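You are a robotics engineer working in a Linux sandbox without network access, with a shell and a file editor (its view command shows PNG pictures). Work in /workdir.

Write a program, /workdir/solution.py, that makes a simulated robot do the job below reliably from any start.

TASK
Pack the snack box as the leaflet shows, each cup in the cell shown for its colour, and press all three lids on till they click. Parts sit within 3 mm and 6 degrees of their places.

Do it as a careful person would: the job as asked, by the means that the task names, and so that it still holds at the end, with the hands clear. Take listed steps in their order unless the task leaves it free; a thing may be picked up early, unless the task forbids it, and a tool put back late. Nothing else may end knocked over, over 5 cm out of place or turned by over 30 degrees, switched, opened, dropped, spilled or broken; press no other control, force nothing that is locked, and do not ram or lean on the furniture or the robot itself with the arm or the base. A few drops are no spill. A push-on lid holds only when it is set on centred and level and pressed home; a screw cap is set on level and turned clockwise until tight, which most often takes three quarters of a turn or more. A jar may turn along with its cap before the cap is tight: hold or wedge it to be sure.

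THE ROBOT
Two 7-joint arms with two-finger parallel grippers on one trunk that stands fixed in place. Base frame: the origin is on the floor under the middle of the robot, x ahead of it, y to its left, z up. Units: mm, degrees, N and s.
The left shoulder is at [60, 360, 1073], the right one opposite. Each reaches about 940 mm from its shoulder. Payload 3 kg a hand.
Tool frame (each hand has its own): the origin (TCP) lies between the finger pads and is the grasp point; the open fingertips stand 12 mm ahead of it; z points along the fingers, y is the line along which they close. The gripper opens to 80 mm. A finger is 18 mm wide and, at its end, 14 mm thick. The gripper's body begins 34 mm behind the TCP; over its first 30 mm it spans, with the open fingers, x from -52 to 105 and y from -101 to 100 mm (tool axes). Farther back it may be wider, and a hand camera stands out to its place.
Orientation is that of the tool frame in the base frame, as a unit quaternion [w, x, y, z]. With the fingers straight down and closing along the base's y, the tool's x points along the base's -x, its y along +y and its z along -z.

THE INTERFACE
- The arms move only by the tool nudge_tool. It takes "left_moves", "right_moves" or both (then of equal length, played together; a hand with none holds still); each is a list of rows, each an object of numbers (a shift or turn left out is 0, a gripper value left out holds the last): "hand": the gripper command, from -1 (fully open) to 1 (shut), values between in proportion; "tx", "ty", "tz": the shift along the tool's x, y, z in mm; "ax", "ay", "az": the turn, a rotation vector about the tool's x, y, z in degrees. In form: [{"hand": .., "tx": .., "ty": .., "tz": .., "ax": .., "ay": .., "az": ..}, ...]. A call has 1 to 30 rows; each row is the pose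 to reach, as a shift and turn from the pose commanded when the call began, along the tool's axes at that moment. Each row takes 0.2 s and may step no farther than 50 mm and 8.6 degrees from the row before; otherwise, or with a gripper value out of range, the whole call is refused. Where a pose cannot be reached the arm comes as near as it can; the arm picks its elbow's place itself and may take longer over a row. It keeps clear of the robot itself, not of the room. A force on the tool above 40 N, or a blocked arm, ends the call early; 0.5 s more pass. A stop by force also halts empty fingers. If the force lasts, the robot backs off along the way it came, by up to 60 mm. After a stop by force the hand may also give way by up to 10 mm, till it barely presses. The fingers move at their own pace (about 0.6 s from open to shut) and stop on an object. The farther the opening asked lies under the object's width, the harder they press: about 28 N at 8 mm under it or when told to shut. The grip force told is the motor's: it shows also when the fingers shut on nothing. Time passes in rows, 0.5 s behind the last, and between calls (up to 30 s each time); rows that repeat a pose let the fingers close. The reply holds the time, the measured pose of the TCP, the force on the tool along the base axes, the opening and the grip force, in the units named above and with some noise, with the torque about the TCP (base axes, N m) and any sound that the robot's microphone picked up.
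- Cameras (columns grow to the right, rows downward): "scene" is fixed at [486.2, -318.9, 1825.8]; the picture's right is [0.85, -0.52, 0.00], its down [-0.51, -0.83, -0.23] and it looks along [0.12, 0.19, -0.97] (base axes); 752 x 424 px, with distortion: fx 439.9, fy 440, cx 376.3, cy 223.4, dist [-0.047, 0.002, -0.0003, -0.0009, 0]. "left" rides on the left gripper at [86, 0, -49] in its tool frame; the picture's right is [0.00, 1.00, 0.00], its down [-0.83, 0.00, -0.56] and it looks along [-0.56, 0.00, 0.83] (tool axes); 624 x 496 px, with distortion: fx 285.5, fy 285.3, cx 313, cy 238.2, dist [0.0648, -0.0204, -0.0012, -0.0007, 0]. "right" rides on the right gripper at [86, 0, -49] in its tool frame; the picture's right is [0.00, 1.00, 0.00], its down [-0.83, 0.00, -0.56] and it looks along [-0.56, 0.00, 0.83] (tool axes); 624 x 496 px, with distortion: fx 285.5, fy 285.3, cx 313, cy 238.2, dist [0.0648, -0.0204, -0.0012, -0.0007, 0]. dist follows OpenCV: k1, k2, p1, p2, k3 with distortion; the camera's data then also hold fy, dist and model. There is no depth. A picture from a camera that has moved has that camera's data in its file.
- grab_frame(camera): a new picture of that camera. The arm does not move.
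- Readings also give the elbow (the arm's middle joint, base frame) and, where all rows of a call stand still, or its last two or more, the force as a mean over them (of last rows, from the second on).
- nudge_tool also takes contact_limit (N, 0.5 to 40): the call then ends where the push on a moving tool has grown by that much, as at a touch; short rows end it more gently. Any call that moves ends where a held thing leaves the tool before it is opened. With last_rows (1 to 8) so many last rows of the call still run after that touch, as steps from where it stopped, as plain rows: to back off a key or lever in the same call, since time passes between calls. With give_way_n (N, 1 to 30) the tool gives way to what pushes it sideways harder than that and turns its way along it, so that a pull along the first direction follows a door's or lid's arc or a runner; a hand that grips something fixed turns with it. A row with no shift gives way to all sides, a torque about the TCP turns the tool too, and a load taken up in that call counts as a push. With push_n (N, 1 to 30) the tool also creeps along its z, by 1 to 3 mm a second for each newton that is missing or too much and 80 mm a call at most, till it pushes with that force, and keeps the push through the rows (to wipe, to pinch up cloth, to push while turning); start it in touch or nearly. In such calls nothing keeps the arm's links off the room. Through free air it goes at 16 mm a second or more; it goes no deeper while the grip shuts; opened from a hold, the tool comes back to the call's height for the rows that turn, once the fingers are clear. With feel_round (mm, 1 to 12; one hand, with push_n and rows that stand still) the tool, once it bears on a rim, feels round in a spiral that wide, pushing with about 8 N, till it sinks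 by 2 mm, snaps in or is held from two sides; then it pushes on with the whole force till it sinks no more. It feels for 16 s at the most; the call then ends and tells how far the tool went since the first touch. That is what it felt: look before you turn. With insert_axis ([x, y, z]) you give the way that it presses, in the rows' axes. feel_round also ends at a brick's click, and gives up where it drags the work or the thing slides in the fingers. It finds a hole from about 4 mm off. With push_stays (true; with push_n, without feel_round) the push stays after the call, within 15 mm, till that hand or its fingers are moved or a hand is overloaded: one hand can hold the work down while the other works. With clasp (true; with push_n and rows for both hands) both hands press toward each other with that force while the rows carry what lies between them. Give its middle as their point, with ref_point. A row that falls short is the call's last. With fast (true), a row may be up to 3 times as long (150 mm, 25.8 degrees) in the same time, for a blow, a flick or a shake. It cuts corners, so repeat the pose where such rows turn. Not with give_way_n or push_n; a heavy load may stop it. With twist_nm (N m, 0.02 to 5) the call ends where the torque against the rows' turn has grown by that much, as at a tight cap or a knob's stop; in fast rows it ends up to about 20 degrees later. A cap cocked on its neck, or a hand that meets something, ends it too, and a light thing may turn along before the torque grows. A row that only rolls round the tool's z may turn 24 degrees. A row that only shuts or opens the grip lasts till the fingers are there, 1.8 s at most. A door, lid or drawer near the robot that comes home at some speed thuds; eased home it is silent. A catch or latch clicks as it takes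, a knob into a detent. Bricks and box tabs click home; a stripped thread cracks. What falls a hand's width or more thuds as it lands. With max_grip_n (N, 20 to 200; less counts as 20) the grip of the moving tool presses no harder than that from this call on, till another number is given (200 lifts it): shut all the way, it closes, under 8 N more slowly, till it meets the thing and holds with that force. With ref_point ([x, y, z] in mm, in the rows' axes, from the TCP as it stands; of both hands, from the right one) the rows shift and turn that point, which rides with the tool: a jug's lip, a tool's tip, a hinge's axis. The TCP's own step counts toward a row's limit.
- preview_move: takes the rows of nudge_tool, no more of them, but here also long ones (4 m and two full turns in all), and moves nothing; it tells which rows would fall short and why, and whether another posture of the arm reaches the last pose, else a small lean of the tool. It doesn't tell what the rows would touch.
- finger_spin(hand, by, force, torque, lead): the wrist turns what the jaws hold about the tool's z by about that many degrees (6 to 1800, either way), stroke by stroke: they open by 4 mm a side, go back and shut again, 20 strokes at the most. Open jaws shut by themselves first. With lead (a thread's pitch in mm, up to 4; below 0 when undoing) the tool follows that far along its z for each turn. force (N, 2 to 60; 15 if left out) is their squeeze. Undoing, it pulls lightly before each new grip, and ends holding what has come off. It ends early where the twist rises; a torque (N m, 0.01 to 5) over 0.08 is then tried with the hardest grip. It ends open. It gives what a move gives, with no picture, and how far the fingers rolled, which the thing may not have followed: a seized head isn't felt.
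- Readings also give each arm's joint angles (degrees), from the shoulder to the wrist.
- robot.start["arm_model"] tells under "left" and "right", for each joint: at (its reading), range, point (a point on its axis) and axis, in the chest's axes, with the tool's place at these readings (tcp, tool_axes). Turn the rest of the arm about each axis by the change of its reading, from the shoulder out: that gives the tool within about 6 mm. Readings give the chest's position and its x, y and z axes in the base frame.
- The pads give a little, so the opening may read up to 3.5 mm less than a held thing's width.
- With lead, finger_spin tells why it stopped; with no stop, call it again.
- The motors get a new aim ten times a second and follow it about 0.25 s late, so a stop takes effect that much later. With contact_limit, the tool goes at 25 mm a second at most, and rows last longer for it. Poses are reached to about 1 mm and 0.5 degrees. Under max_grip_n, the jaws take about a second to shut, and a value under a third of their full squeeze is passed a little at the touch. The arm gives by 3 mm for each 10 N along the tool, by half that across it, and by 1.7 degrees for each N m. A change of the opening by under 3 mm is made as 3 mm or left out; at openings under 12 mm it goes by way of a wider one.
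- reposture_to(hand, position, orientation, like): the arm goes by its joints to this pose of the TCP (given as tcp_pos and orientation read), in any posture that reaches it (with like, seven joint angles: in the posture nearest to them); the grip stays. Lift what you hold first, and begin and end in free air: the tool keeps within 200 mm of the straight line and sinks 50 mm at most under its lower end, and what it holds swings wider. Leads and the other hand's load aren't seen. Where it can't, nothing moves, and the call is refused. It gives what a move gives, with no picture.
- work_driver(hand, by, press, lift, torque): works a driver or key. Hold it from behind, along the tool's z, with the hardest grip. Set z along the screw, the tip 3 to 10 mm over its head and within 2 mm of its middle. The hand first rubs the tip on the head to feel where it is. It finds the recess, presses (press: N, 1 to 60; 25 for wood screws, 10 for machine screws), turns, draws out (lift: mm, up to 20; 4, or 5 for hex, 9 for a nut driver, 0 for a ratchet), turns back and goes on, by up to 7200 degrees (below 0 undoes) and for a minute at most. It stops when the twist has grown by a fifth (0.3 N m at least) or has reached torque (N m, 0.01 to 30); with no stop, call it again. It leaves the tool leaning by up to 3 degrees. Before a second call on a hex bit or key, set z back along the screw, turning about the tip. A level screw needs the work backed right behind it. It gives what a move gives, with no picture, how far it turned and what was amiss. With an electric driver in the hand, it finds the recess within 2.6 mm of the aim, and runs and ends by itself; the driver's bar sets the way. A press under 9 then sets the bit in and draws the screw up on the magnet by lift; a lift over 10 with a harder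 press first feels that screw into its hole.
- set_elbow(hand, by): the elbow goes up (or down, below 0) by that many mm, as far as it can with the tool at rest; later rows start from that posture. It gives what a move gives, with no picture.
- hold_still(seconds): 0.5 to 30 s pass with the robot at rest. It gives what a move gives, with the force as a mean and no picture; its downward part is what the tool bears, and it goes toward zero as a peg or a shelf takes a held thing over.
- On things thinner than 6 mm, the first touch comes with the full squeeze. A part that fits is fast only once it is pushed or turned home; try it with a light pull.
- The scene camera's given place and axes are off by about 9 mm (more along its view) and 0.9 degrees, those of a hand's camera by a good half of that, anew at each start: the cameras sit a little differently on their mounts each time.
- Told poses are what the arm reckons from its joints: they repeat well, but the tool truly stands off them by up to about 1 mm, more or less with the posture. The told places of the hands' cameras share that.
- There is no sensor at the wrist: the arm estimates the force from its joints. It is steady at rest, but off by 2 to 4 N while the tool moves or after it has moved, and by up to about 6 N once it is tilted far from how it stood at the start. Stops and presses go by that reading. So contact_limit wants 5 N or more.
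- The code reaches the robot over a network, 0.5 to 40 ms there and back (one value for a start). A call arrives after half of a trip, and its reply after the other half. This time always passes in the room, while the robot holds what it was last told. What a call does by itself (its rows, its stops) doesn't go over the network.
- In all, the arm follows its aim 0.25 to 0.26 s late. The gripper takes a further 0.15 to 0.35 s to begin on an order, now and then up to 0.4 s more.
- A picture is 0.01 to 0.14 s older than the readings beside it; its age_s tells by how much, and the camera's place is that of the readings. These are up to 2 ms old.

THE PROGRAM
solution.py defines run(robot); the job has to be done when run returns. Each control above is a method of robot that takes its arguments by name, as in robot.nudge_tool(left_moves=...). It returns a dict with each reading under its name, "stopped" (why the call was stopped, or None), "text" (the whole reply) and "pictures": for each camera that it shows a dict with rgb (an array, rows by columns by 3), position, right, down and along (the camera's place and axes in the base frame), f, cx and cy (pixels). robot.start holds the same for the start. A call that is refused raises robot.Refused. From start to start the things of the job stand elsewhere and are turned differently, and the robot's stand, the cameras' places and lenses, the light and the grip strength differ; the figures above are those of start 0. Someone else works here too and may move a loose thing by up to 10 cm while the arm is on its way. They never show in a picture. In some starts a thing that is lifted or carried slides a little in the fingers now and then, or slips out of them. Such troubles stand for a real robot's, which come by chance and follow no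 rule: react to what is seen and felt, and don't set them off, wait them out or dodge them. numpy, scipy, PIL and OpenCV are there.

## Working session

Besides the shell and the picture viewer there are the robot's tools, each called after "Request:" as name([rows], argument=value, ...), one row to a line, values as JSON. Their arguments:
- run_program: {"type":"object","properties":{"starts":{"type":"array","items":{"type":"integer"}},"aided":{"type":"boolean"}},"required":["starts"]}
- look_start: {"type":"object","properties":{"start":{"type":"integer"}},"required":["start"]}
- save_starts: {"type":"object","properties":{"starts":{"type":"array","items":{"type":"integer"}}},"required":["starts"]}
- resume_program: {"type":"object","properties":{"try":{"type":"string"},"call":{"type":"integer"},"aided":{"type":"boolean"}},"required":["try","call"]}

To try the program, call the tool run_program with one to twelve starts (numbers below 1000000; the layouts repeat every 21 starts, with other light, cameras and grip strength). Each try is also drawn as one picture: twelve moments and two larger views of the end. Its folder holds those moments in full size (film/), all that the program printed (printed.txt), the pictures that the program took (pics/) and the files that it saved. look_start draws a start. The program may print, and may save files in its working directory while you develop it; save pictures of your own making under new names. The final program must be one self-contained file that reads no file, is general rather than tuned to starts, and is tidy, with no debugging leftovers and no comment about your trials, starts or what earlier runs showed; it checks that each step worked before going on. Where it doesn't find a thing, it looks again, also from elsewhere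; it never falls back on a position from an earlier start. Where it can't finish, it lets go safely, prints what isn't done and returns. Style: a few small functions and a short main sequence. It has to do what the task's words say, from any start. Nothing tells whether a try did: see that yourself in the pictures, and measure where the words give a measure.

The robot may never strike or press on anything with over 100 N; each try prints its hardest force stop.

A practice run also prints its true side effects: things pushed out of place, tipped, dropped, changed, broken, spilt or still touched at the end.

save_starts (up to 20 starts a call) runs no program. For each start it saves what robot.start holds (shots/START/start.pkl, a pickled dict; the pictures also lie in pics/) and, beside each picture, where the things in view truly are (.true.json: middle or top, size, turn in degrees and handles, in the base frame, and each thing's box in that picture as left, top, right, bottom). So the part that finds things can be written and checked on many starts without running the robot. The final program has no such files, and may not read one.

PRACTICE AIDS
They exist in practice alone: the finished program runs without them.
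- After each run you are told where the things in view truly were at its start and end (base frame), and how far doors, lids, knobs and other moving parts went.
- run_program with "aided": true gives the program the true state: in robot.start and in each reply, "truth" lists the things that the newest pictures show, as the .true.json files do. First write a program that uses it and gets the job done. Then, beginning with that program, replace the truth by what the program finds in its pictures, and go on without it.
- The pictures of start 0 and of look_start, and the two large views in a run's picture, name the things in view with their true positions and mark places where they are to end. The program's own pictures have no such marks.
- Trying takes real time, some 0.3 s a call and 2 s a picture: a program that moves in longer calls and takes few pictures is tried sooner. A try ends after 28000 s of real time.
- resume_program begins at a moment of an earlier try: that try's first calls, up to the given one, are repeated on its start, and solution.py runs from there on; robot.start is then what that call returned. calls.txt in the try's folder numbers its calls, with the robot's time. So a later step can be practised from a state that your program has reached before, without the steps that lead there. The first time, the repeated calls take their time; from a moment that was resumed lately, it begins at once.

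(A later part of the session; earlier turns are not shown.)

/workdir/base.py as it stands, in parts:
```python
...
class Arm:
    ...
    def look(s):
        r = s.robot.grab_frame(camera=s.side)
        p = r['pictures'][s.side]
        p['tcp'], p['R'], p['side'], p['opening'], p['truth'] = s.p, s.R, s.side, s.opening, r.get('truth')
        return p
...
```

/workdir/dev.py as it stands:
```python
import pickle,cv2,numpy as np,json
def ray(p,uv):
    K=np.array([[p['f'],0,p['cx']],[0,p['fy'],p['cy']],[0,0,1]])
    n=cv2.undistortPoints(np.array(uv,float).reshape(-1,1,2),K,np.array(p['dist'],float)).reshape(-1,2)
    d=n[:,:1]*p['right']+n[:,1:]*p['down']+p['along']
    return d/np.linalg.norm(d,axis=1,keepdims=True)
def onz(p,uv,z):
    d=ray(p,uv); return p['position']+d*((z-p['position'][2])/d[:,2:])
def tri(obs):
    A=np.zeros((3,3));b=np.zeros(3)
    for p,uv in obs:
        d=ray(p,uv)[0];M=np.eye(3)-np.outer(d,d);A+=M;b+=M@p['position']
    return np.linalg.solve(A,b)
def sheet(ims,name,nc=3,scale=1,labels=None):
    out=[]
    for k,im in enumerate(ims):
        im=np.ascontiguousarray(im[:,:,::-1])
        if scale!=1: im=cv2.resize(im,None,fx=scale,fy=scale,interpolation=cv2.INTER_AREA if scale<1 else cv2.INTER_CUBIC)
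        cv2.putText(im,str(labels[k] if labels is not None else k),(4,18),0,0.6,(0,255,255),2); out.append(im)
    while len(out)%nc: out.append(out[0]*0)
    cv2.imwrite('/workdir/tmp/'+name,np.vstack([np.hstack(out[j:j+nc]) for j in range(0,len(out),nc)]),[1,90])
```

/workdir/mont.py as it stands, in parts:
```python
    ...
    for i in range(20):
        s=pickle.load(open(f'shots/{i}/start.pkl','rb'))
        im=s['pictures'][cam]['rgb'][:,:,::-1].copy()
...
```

View /workdir/tmp/a.jpg

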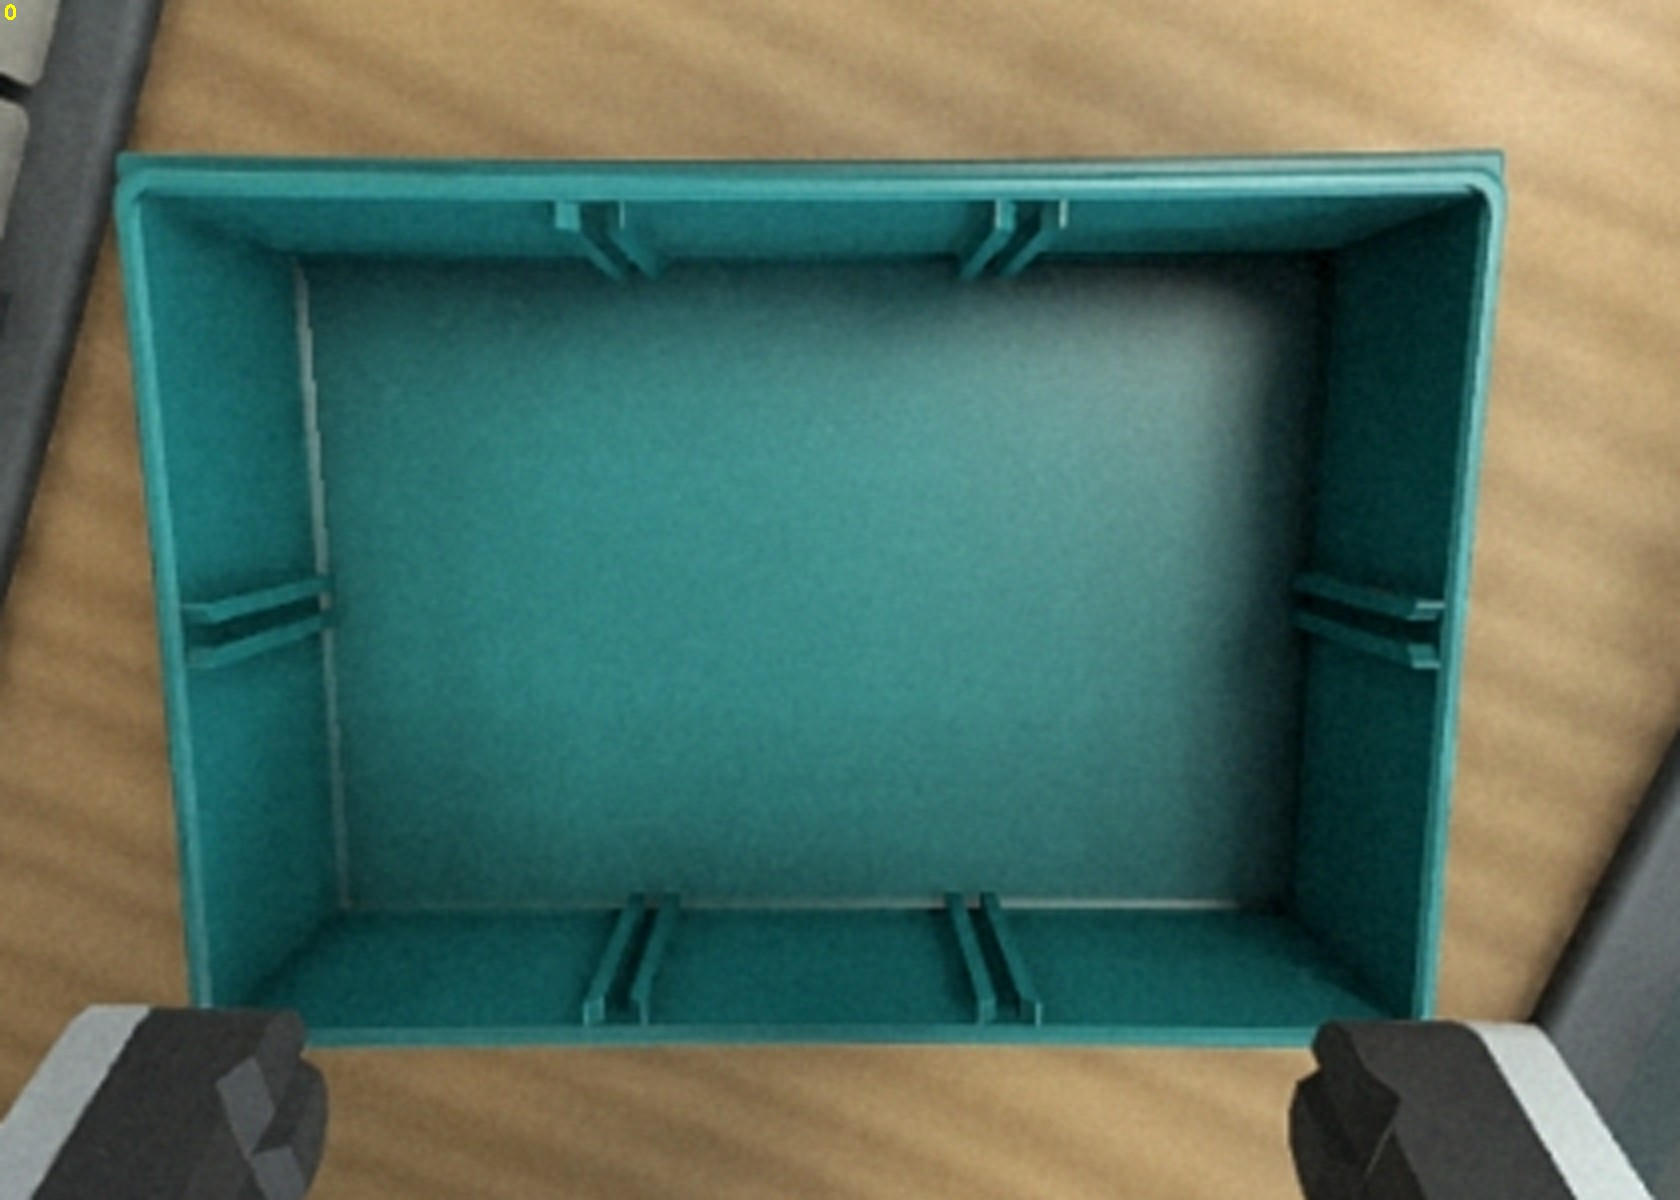

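View /workdir/tmp/b.jpg

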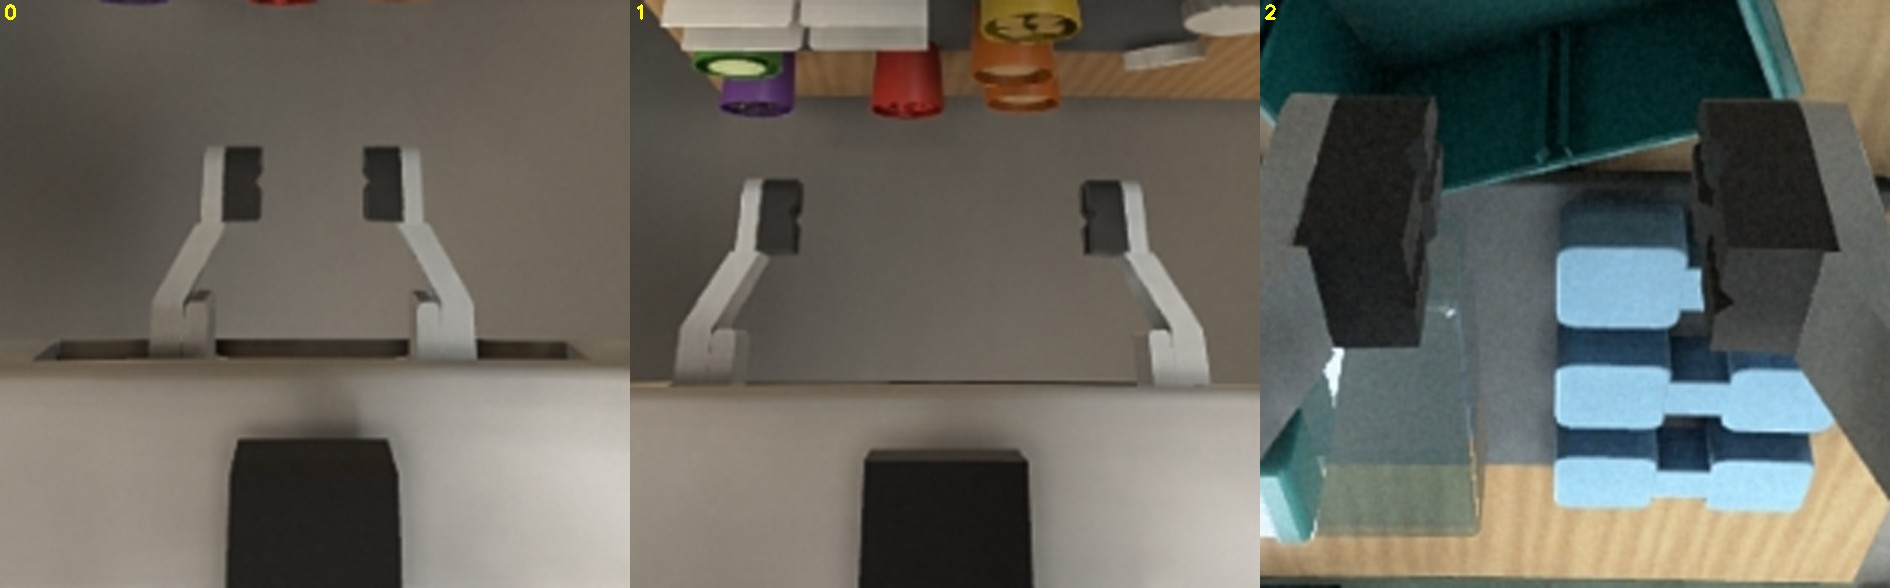

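View /workdir/tmp/c.jpg

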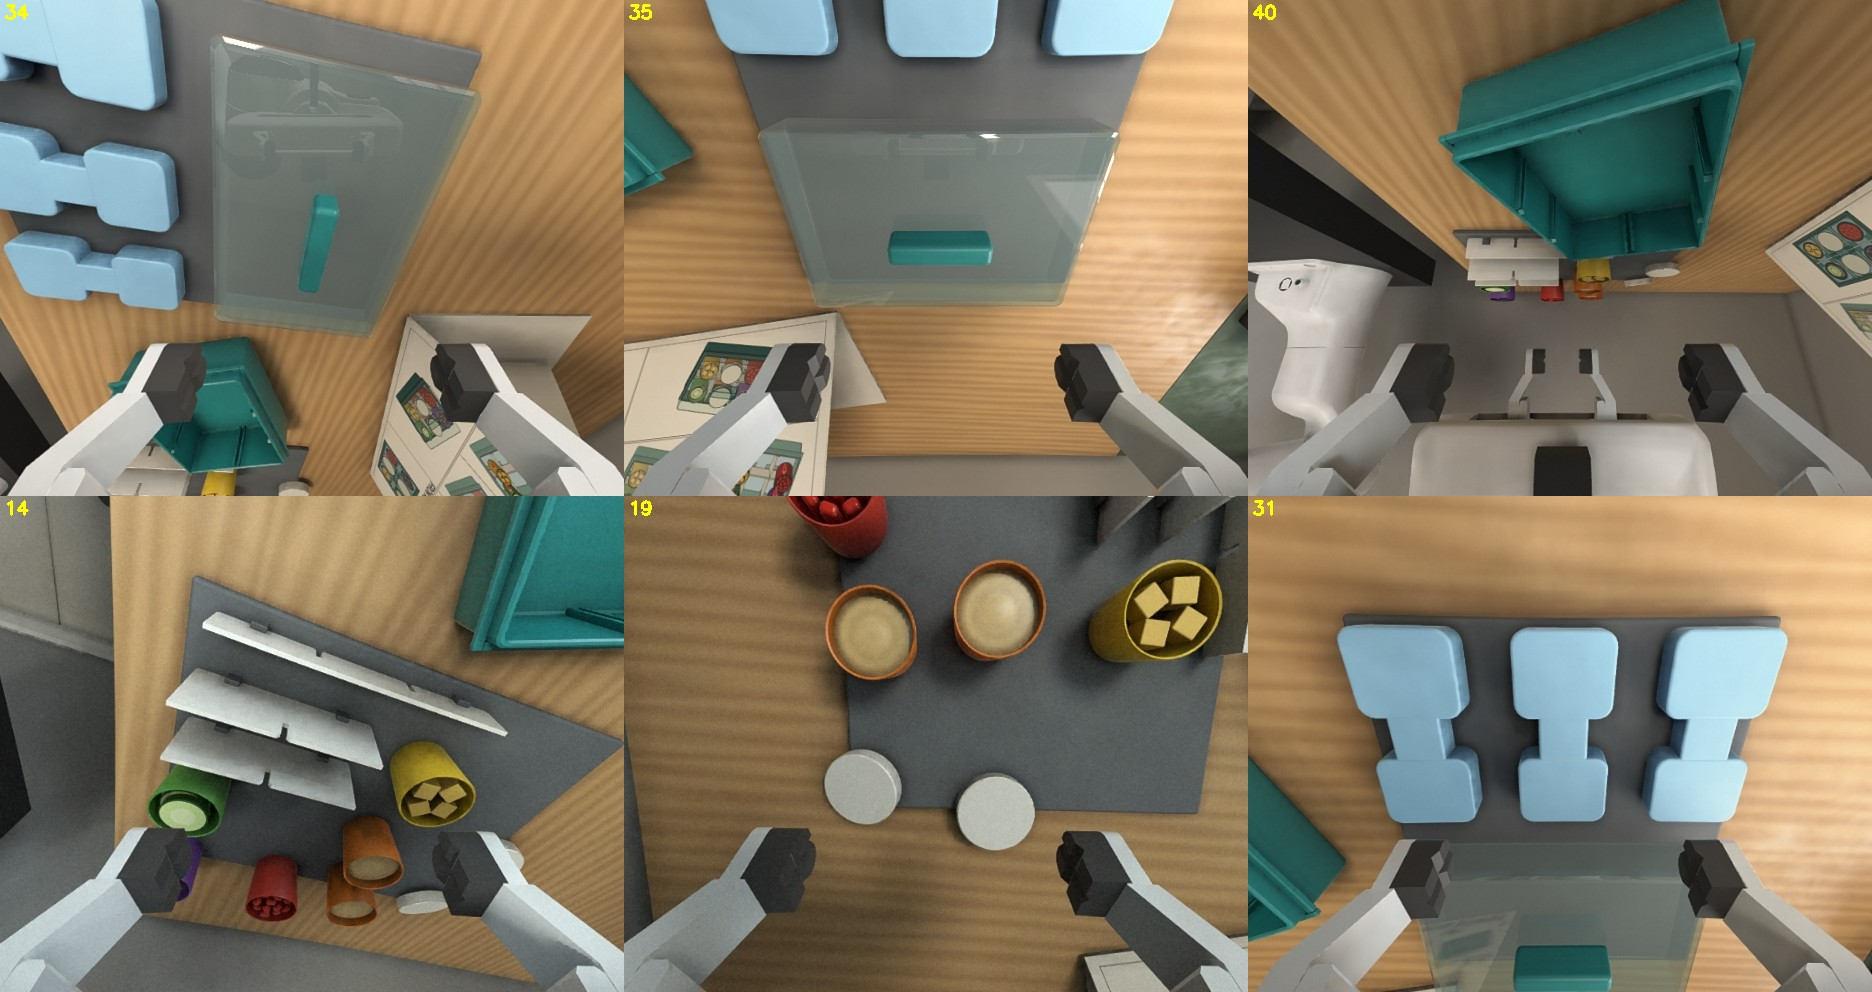

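```bash
cd /workdir; cat > ba.py <<'E'
# dev: SIFT bundle adjustment as an independent check of the camera mounts
from dev import *
from scipy.spatial.transform import Rotation as Rot
from scipy.optimize import least_squares
import sys
P=pickle.load(open(sys.argv[1],'rb'))[:38]
sift=cv2.SIFT_create(contrastThreshold=0.02)
def norm(p,uv):
    K=np.array([[p['f'],0,p['cx']],[0,p['fy'],p['cy']],[0,0,1]])
    return cv2.undistortPoints(np.array(uv,float).reshape(-1,1,2),K,np.array(p['dist'],float)).reshape(-1,2)
F=[]
for p in P:
    g=cv2.cvtColor(p['rgb'],cv2.COLOR_RGB2GRAY); m=np.full(g.shape,255,np.uint8); m[325:,:200]=0; m[325:,425:]=0
    k,d=sift.detectAndCompute(cv2.GaussianBlur(g,(0,0),.7),m); F.append((norm(p,[np.array(a.pt)-.25 for a in k]),d))
def cams(x,mode):
    C=[];A=[]
    for p in P:
        o=x[:6] if p['side']=='right' else x[6:12]
        a=np.array([p['right'],p['down'],p['along']]).T
        a=Rot.from_matrix(a).as_matrix()
        c=p['position'] if mode==0 else p['tcp']+p['R']@[85.8,0,-48.5]
        C.append(c+a@o[:3]);A.append(a@Rot.from_rotvec(o[3:],degrees=True).as_matrix())
    return np.array(C),np.array(A)
M=[];bf=cv2.BFMatcher()
for i in range(len(P)):
    for j in range(i):
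        for a,b in bf.knnMatch(F[i][1],F[j][1],k=2):
            if a.distance<.7*b.distance: M.append((i,j,*F[i][0][a.queryIdx],*F[j][0][a.trainIdx]))
M=np.array(M);print(len(M))
def res(x,M,mode,full=False):
    C,A=cams(x,mode);i,j=M[:,0].astype(int),M[:,1].astype(int)
    a=np.einsum('nij,nj->ni',A[i],np.c_[M[:,2:4],np.ones(len(M))]);b=np.einsum('nij,nj->ni',A[j],np.c_[M[:,4:6],np.ones(len(M))])
    n=np.cross(a,b);nn=np.linalg.norm(n,axis=1);d=C[j]-C[i]
    s=np.einsum('ni,ni->n',np.cross(d,b),n)/nn**2
    gap=np.einsum('ni,ni->n',d,n)/nn
    if full: return gap,C[i]+a*s[:,None],nn
    return gap
for mode in (0,1):
    x=np.zeros(12)
    for th in (12,5,2.5,1.5):
        g,X,nn=res(x,M,mode,True);ok=(abs(g)<th)&(X[:,2]>725)&(X[:,2]<950)&(nn>.15)
        x=least_squares(res,x,args=(M[ok],mode),loss='cauchy',f_scale=th/4).x
    print(mode,ok.sum(),np.round(x,2),np.median(abs(res(x,M[ok],mode))))
E
python3 ba.py runs/005_start12/pics.pkl
```

```text
11151
0 3408 [ 0.19  3.62  4.32  0.5   0.   -0.79 -2.74 -2.65 -2.49  0.45  0.44 -0.2 ] 0.39814965649190337
1 3440 [ 0.14  3.97  3.24  0.54  0.02 -0.77 -2.72 -1.71 -3.49  0.52  0.41 -0.16] 0.4035239118310472
```

```bash
cd /workdir; cat > colstat.py <<'E'
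from dev import *
import collections
S=collections.defaultdict(list)
for i in range(20):
    s=pickle.load(open(f'shots/{i}/start.pkl','rb'))
    for c in ('left','right'):
        rgb=cv2.GaussianBlur(s['pictures'][c]['rgb'],(0,0),1); hsv=cv2.cvtColor(rgb.astype(np.float32)/255,cv2.COLOR_RGB2HSV)
        S['all'].append(hsv[:325:3,::3].reshape(-1,3))
        for t in json.load(open(f'shots/{i}/pics/000_{c}.true.json'))['things']:
            l,u,r,b=t['box']
            if b>325 or l<2 or r>621 or u<2: continue
            w,h=(r-l)//6,(b-u)//6
            S[t['name']].append(hsv[u+h:b-h,l+w:r-w].reshape(-1,3))
ims=[];lab=[]
for k,v in S.items():
    v=np.vstack(v); v=v[v[:,2]>.12]
    H=np.histogram2d(v[:,1],(v[:,0]+30)%360,bins=(100,360),range=((0,1),(0,360)))[0]
    H=np.log1p(H); H=(255*H/H.max()).astype(np.uint8)
    im=cv2.applyColorMap(cv2.resize(H,None,fx=1.5,fy=2,interpolation=0),cv2.COLORMAP_JET)[:,:,::-1].copy()
    for h in range(0,360,30): im[:,int(h*1.5)]=200; cv2.putText(im,str(h-30),(int(h*1.5)+2,195),0,.4,(255,255,255))
    for q in range(0,200,40): im[q]=200
    ims.append(im);lab.append(k)
sheet(ims,'a.jpg',3,1,lab)
E
python3 colstat.py
```

```text
Traceback (most recent call last):
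  File "/workdir/colstat.py", line 10, in <module>
    l,u,r,b=t['box']
            ~^^^^^^^
KeyError: 'box'
```

View /workdir/tmp/a.jpg

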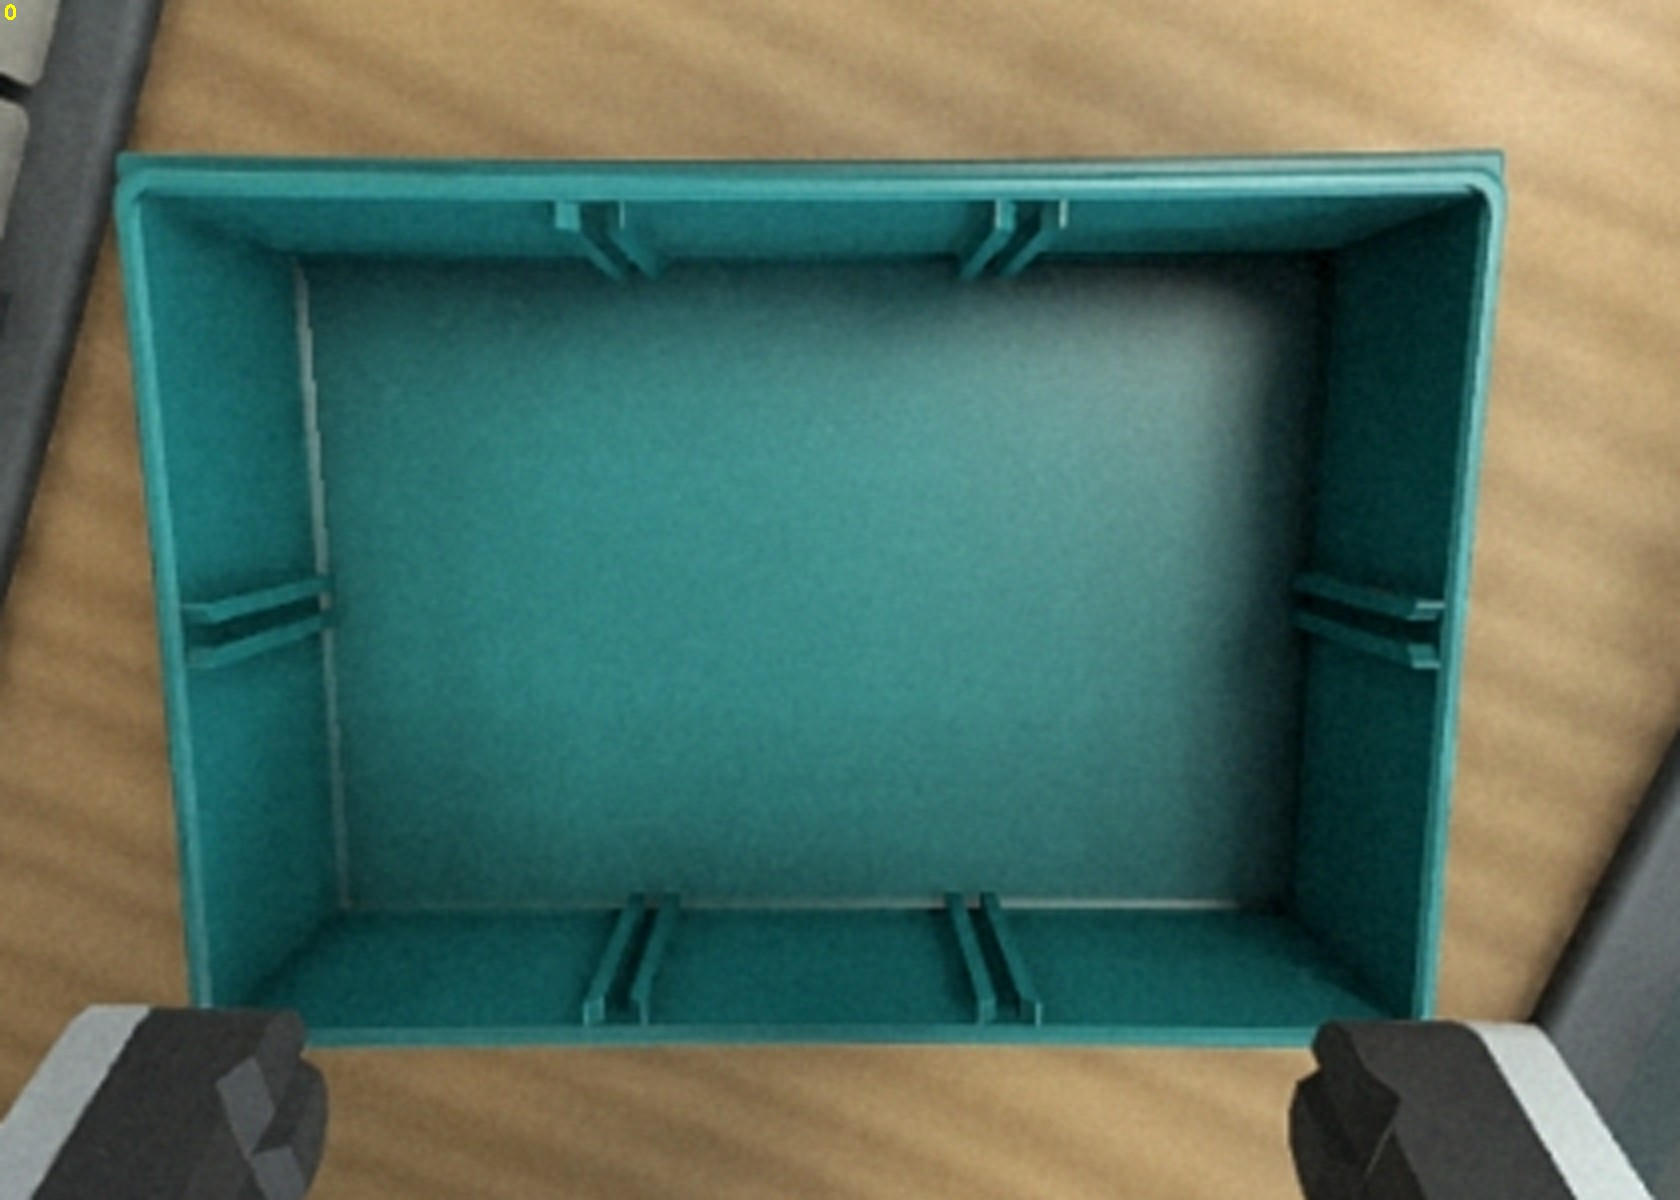

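```bash
cd /workdir; sed -i "s/            l,u,r,b=t\['box'\]/            if 'box' not in t: continue\n            l,u,r,b=t['box']/" colstat.py; python3 colstat.py && echo ok
```

```text
ok
```

View /workdir/tmp/a.jpg

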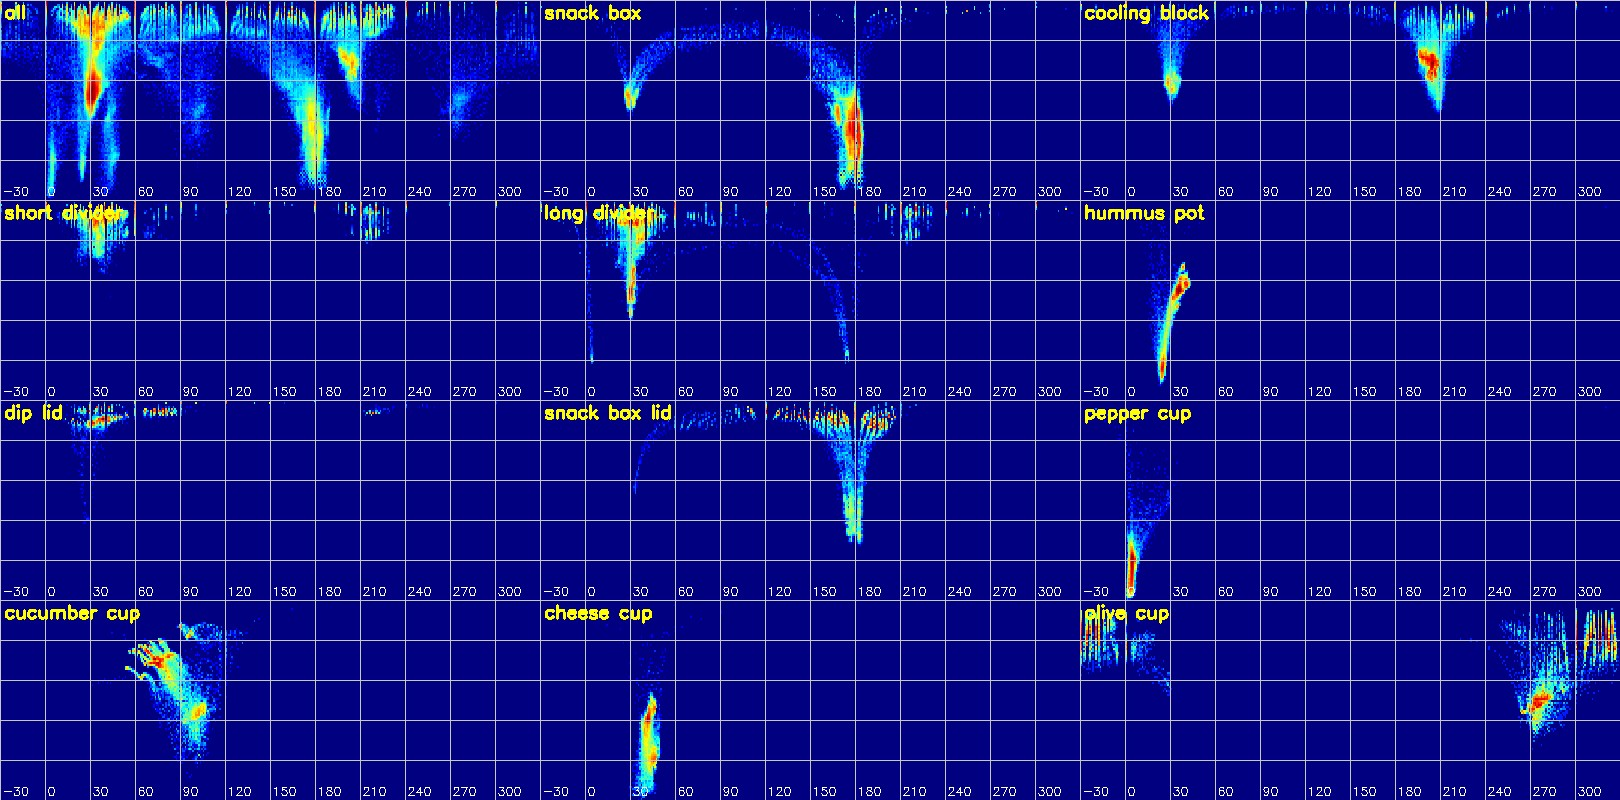

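```bash
cd /workdir; cat > meas.py <<'E'
from dev import *
from scipy.spatial.transform import Rotation as Rot
from scipy.optimize import least_squares
P=pickle.load(open('runs/005_start12/pics.pkl','rb'))
MO={'right':[0.19,3.62,4.32,0.5,0.,-0.79],'left':[-2.74,-2.65,-2.49,0.45,0.44,-0.2]}
def fix(p):
    p=dict(p);o=np.array(MO[p['side']]);a=np.array([p['right'],p['down'],p['along']]).T
    p['position']=p['position']+a@o[:3];a=a@Rot.from_rotvec(o[3:],degrees=True).as_matrix()
    p['right'],p['down'],p['along']=a.T;return p
P=[fix(p) for p in P]
def proj(p,X):
    c=(X-p['position'])@np.array([p['right'],p['down'],p['along']]).T
    x,y=c[...,0]/c[...,2],c[...,1]/c[...,2];k1,k2,p1,p2,_=p['dist'];r=x*x+y*y;g=1+k1*r+k2*r*r
    return np.stack([(x*g+2*p1*x*y+p2*(r+2*x*x))*p['f']+p['cx'],(y*g+p1*(r+2*y*y)+2*p2*x*y)*p['fy']+p['cy']],-1)
def rect(p,o,u,v,ur,vr,s=6,grid=10,gain=1):
    a,b=np.meshgrid(np.arange(ur[0]*s,ur[1]*s)/s,np.arange(vr[1]*s,vr[0]*s,-1)/s)
    uv=proj(p,np.array(o)+a[...,None]*np.array(u)+b[...,None]*np.array(v)).astype(np.float32)
    im=cv2.remap(p['rgb'],uv[...,0],uv[...,1],cv2.INTER_CUBIC); im=np.clip(im*float(gain),0,255).astype(np.uint8)
    for t in range(-200,1000,grid):
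        if ur[0]<t<ur[1]:
            x=int((t-ur[0])*s); im[::6,x]=(255,255,0); cv2.putText(im,str(t),(x-8,im.shape[0]-3),0,.35,(255,255,255))
        if vr[0]<t<vr[1]:
            y=int((vr[1]-t)*s); im[y,::6]=(255,255,0); cv2.putText(im,str(t),(2,y+3),0,.35,(255,255,255))
    return im
def cs(a): return np.array([np.cos(np.radians(a)),np.sin(np.radians(a)),0])
Z=[0,0,1]
E
python3 - <<'E'
from meas import *
o=np.array([518,10,0.])
a=rect(P[2],o+[0,0,794],cs(111),cs(201),(-115,115),(-80,80),4,gain=1.2)
b=rect(P[23],o+[0,0,794],cs(111),cs(201),(-115,115),(-80,80),4,gain=1.2)
c=rect(P[2],o-66*cs(201),cs(111),Z,(-115,115),(730,810),4,gain=1.8)
d=rect(P[40],o+107*cs(111),cs(201),Z,(-115,115),(730,810),4,gain=1.8)
cv2.imwrite('tmp/a.jpg',np.vstack([np.hstack([a,b]),np.hstack([c,d])])[:,:,::-1])
E
```

```text
(no output)
```

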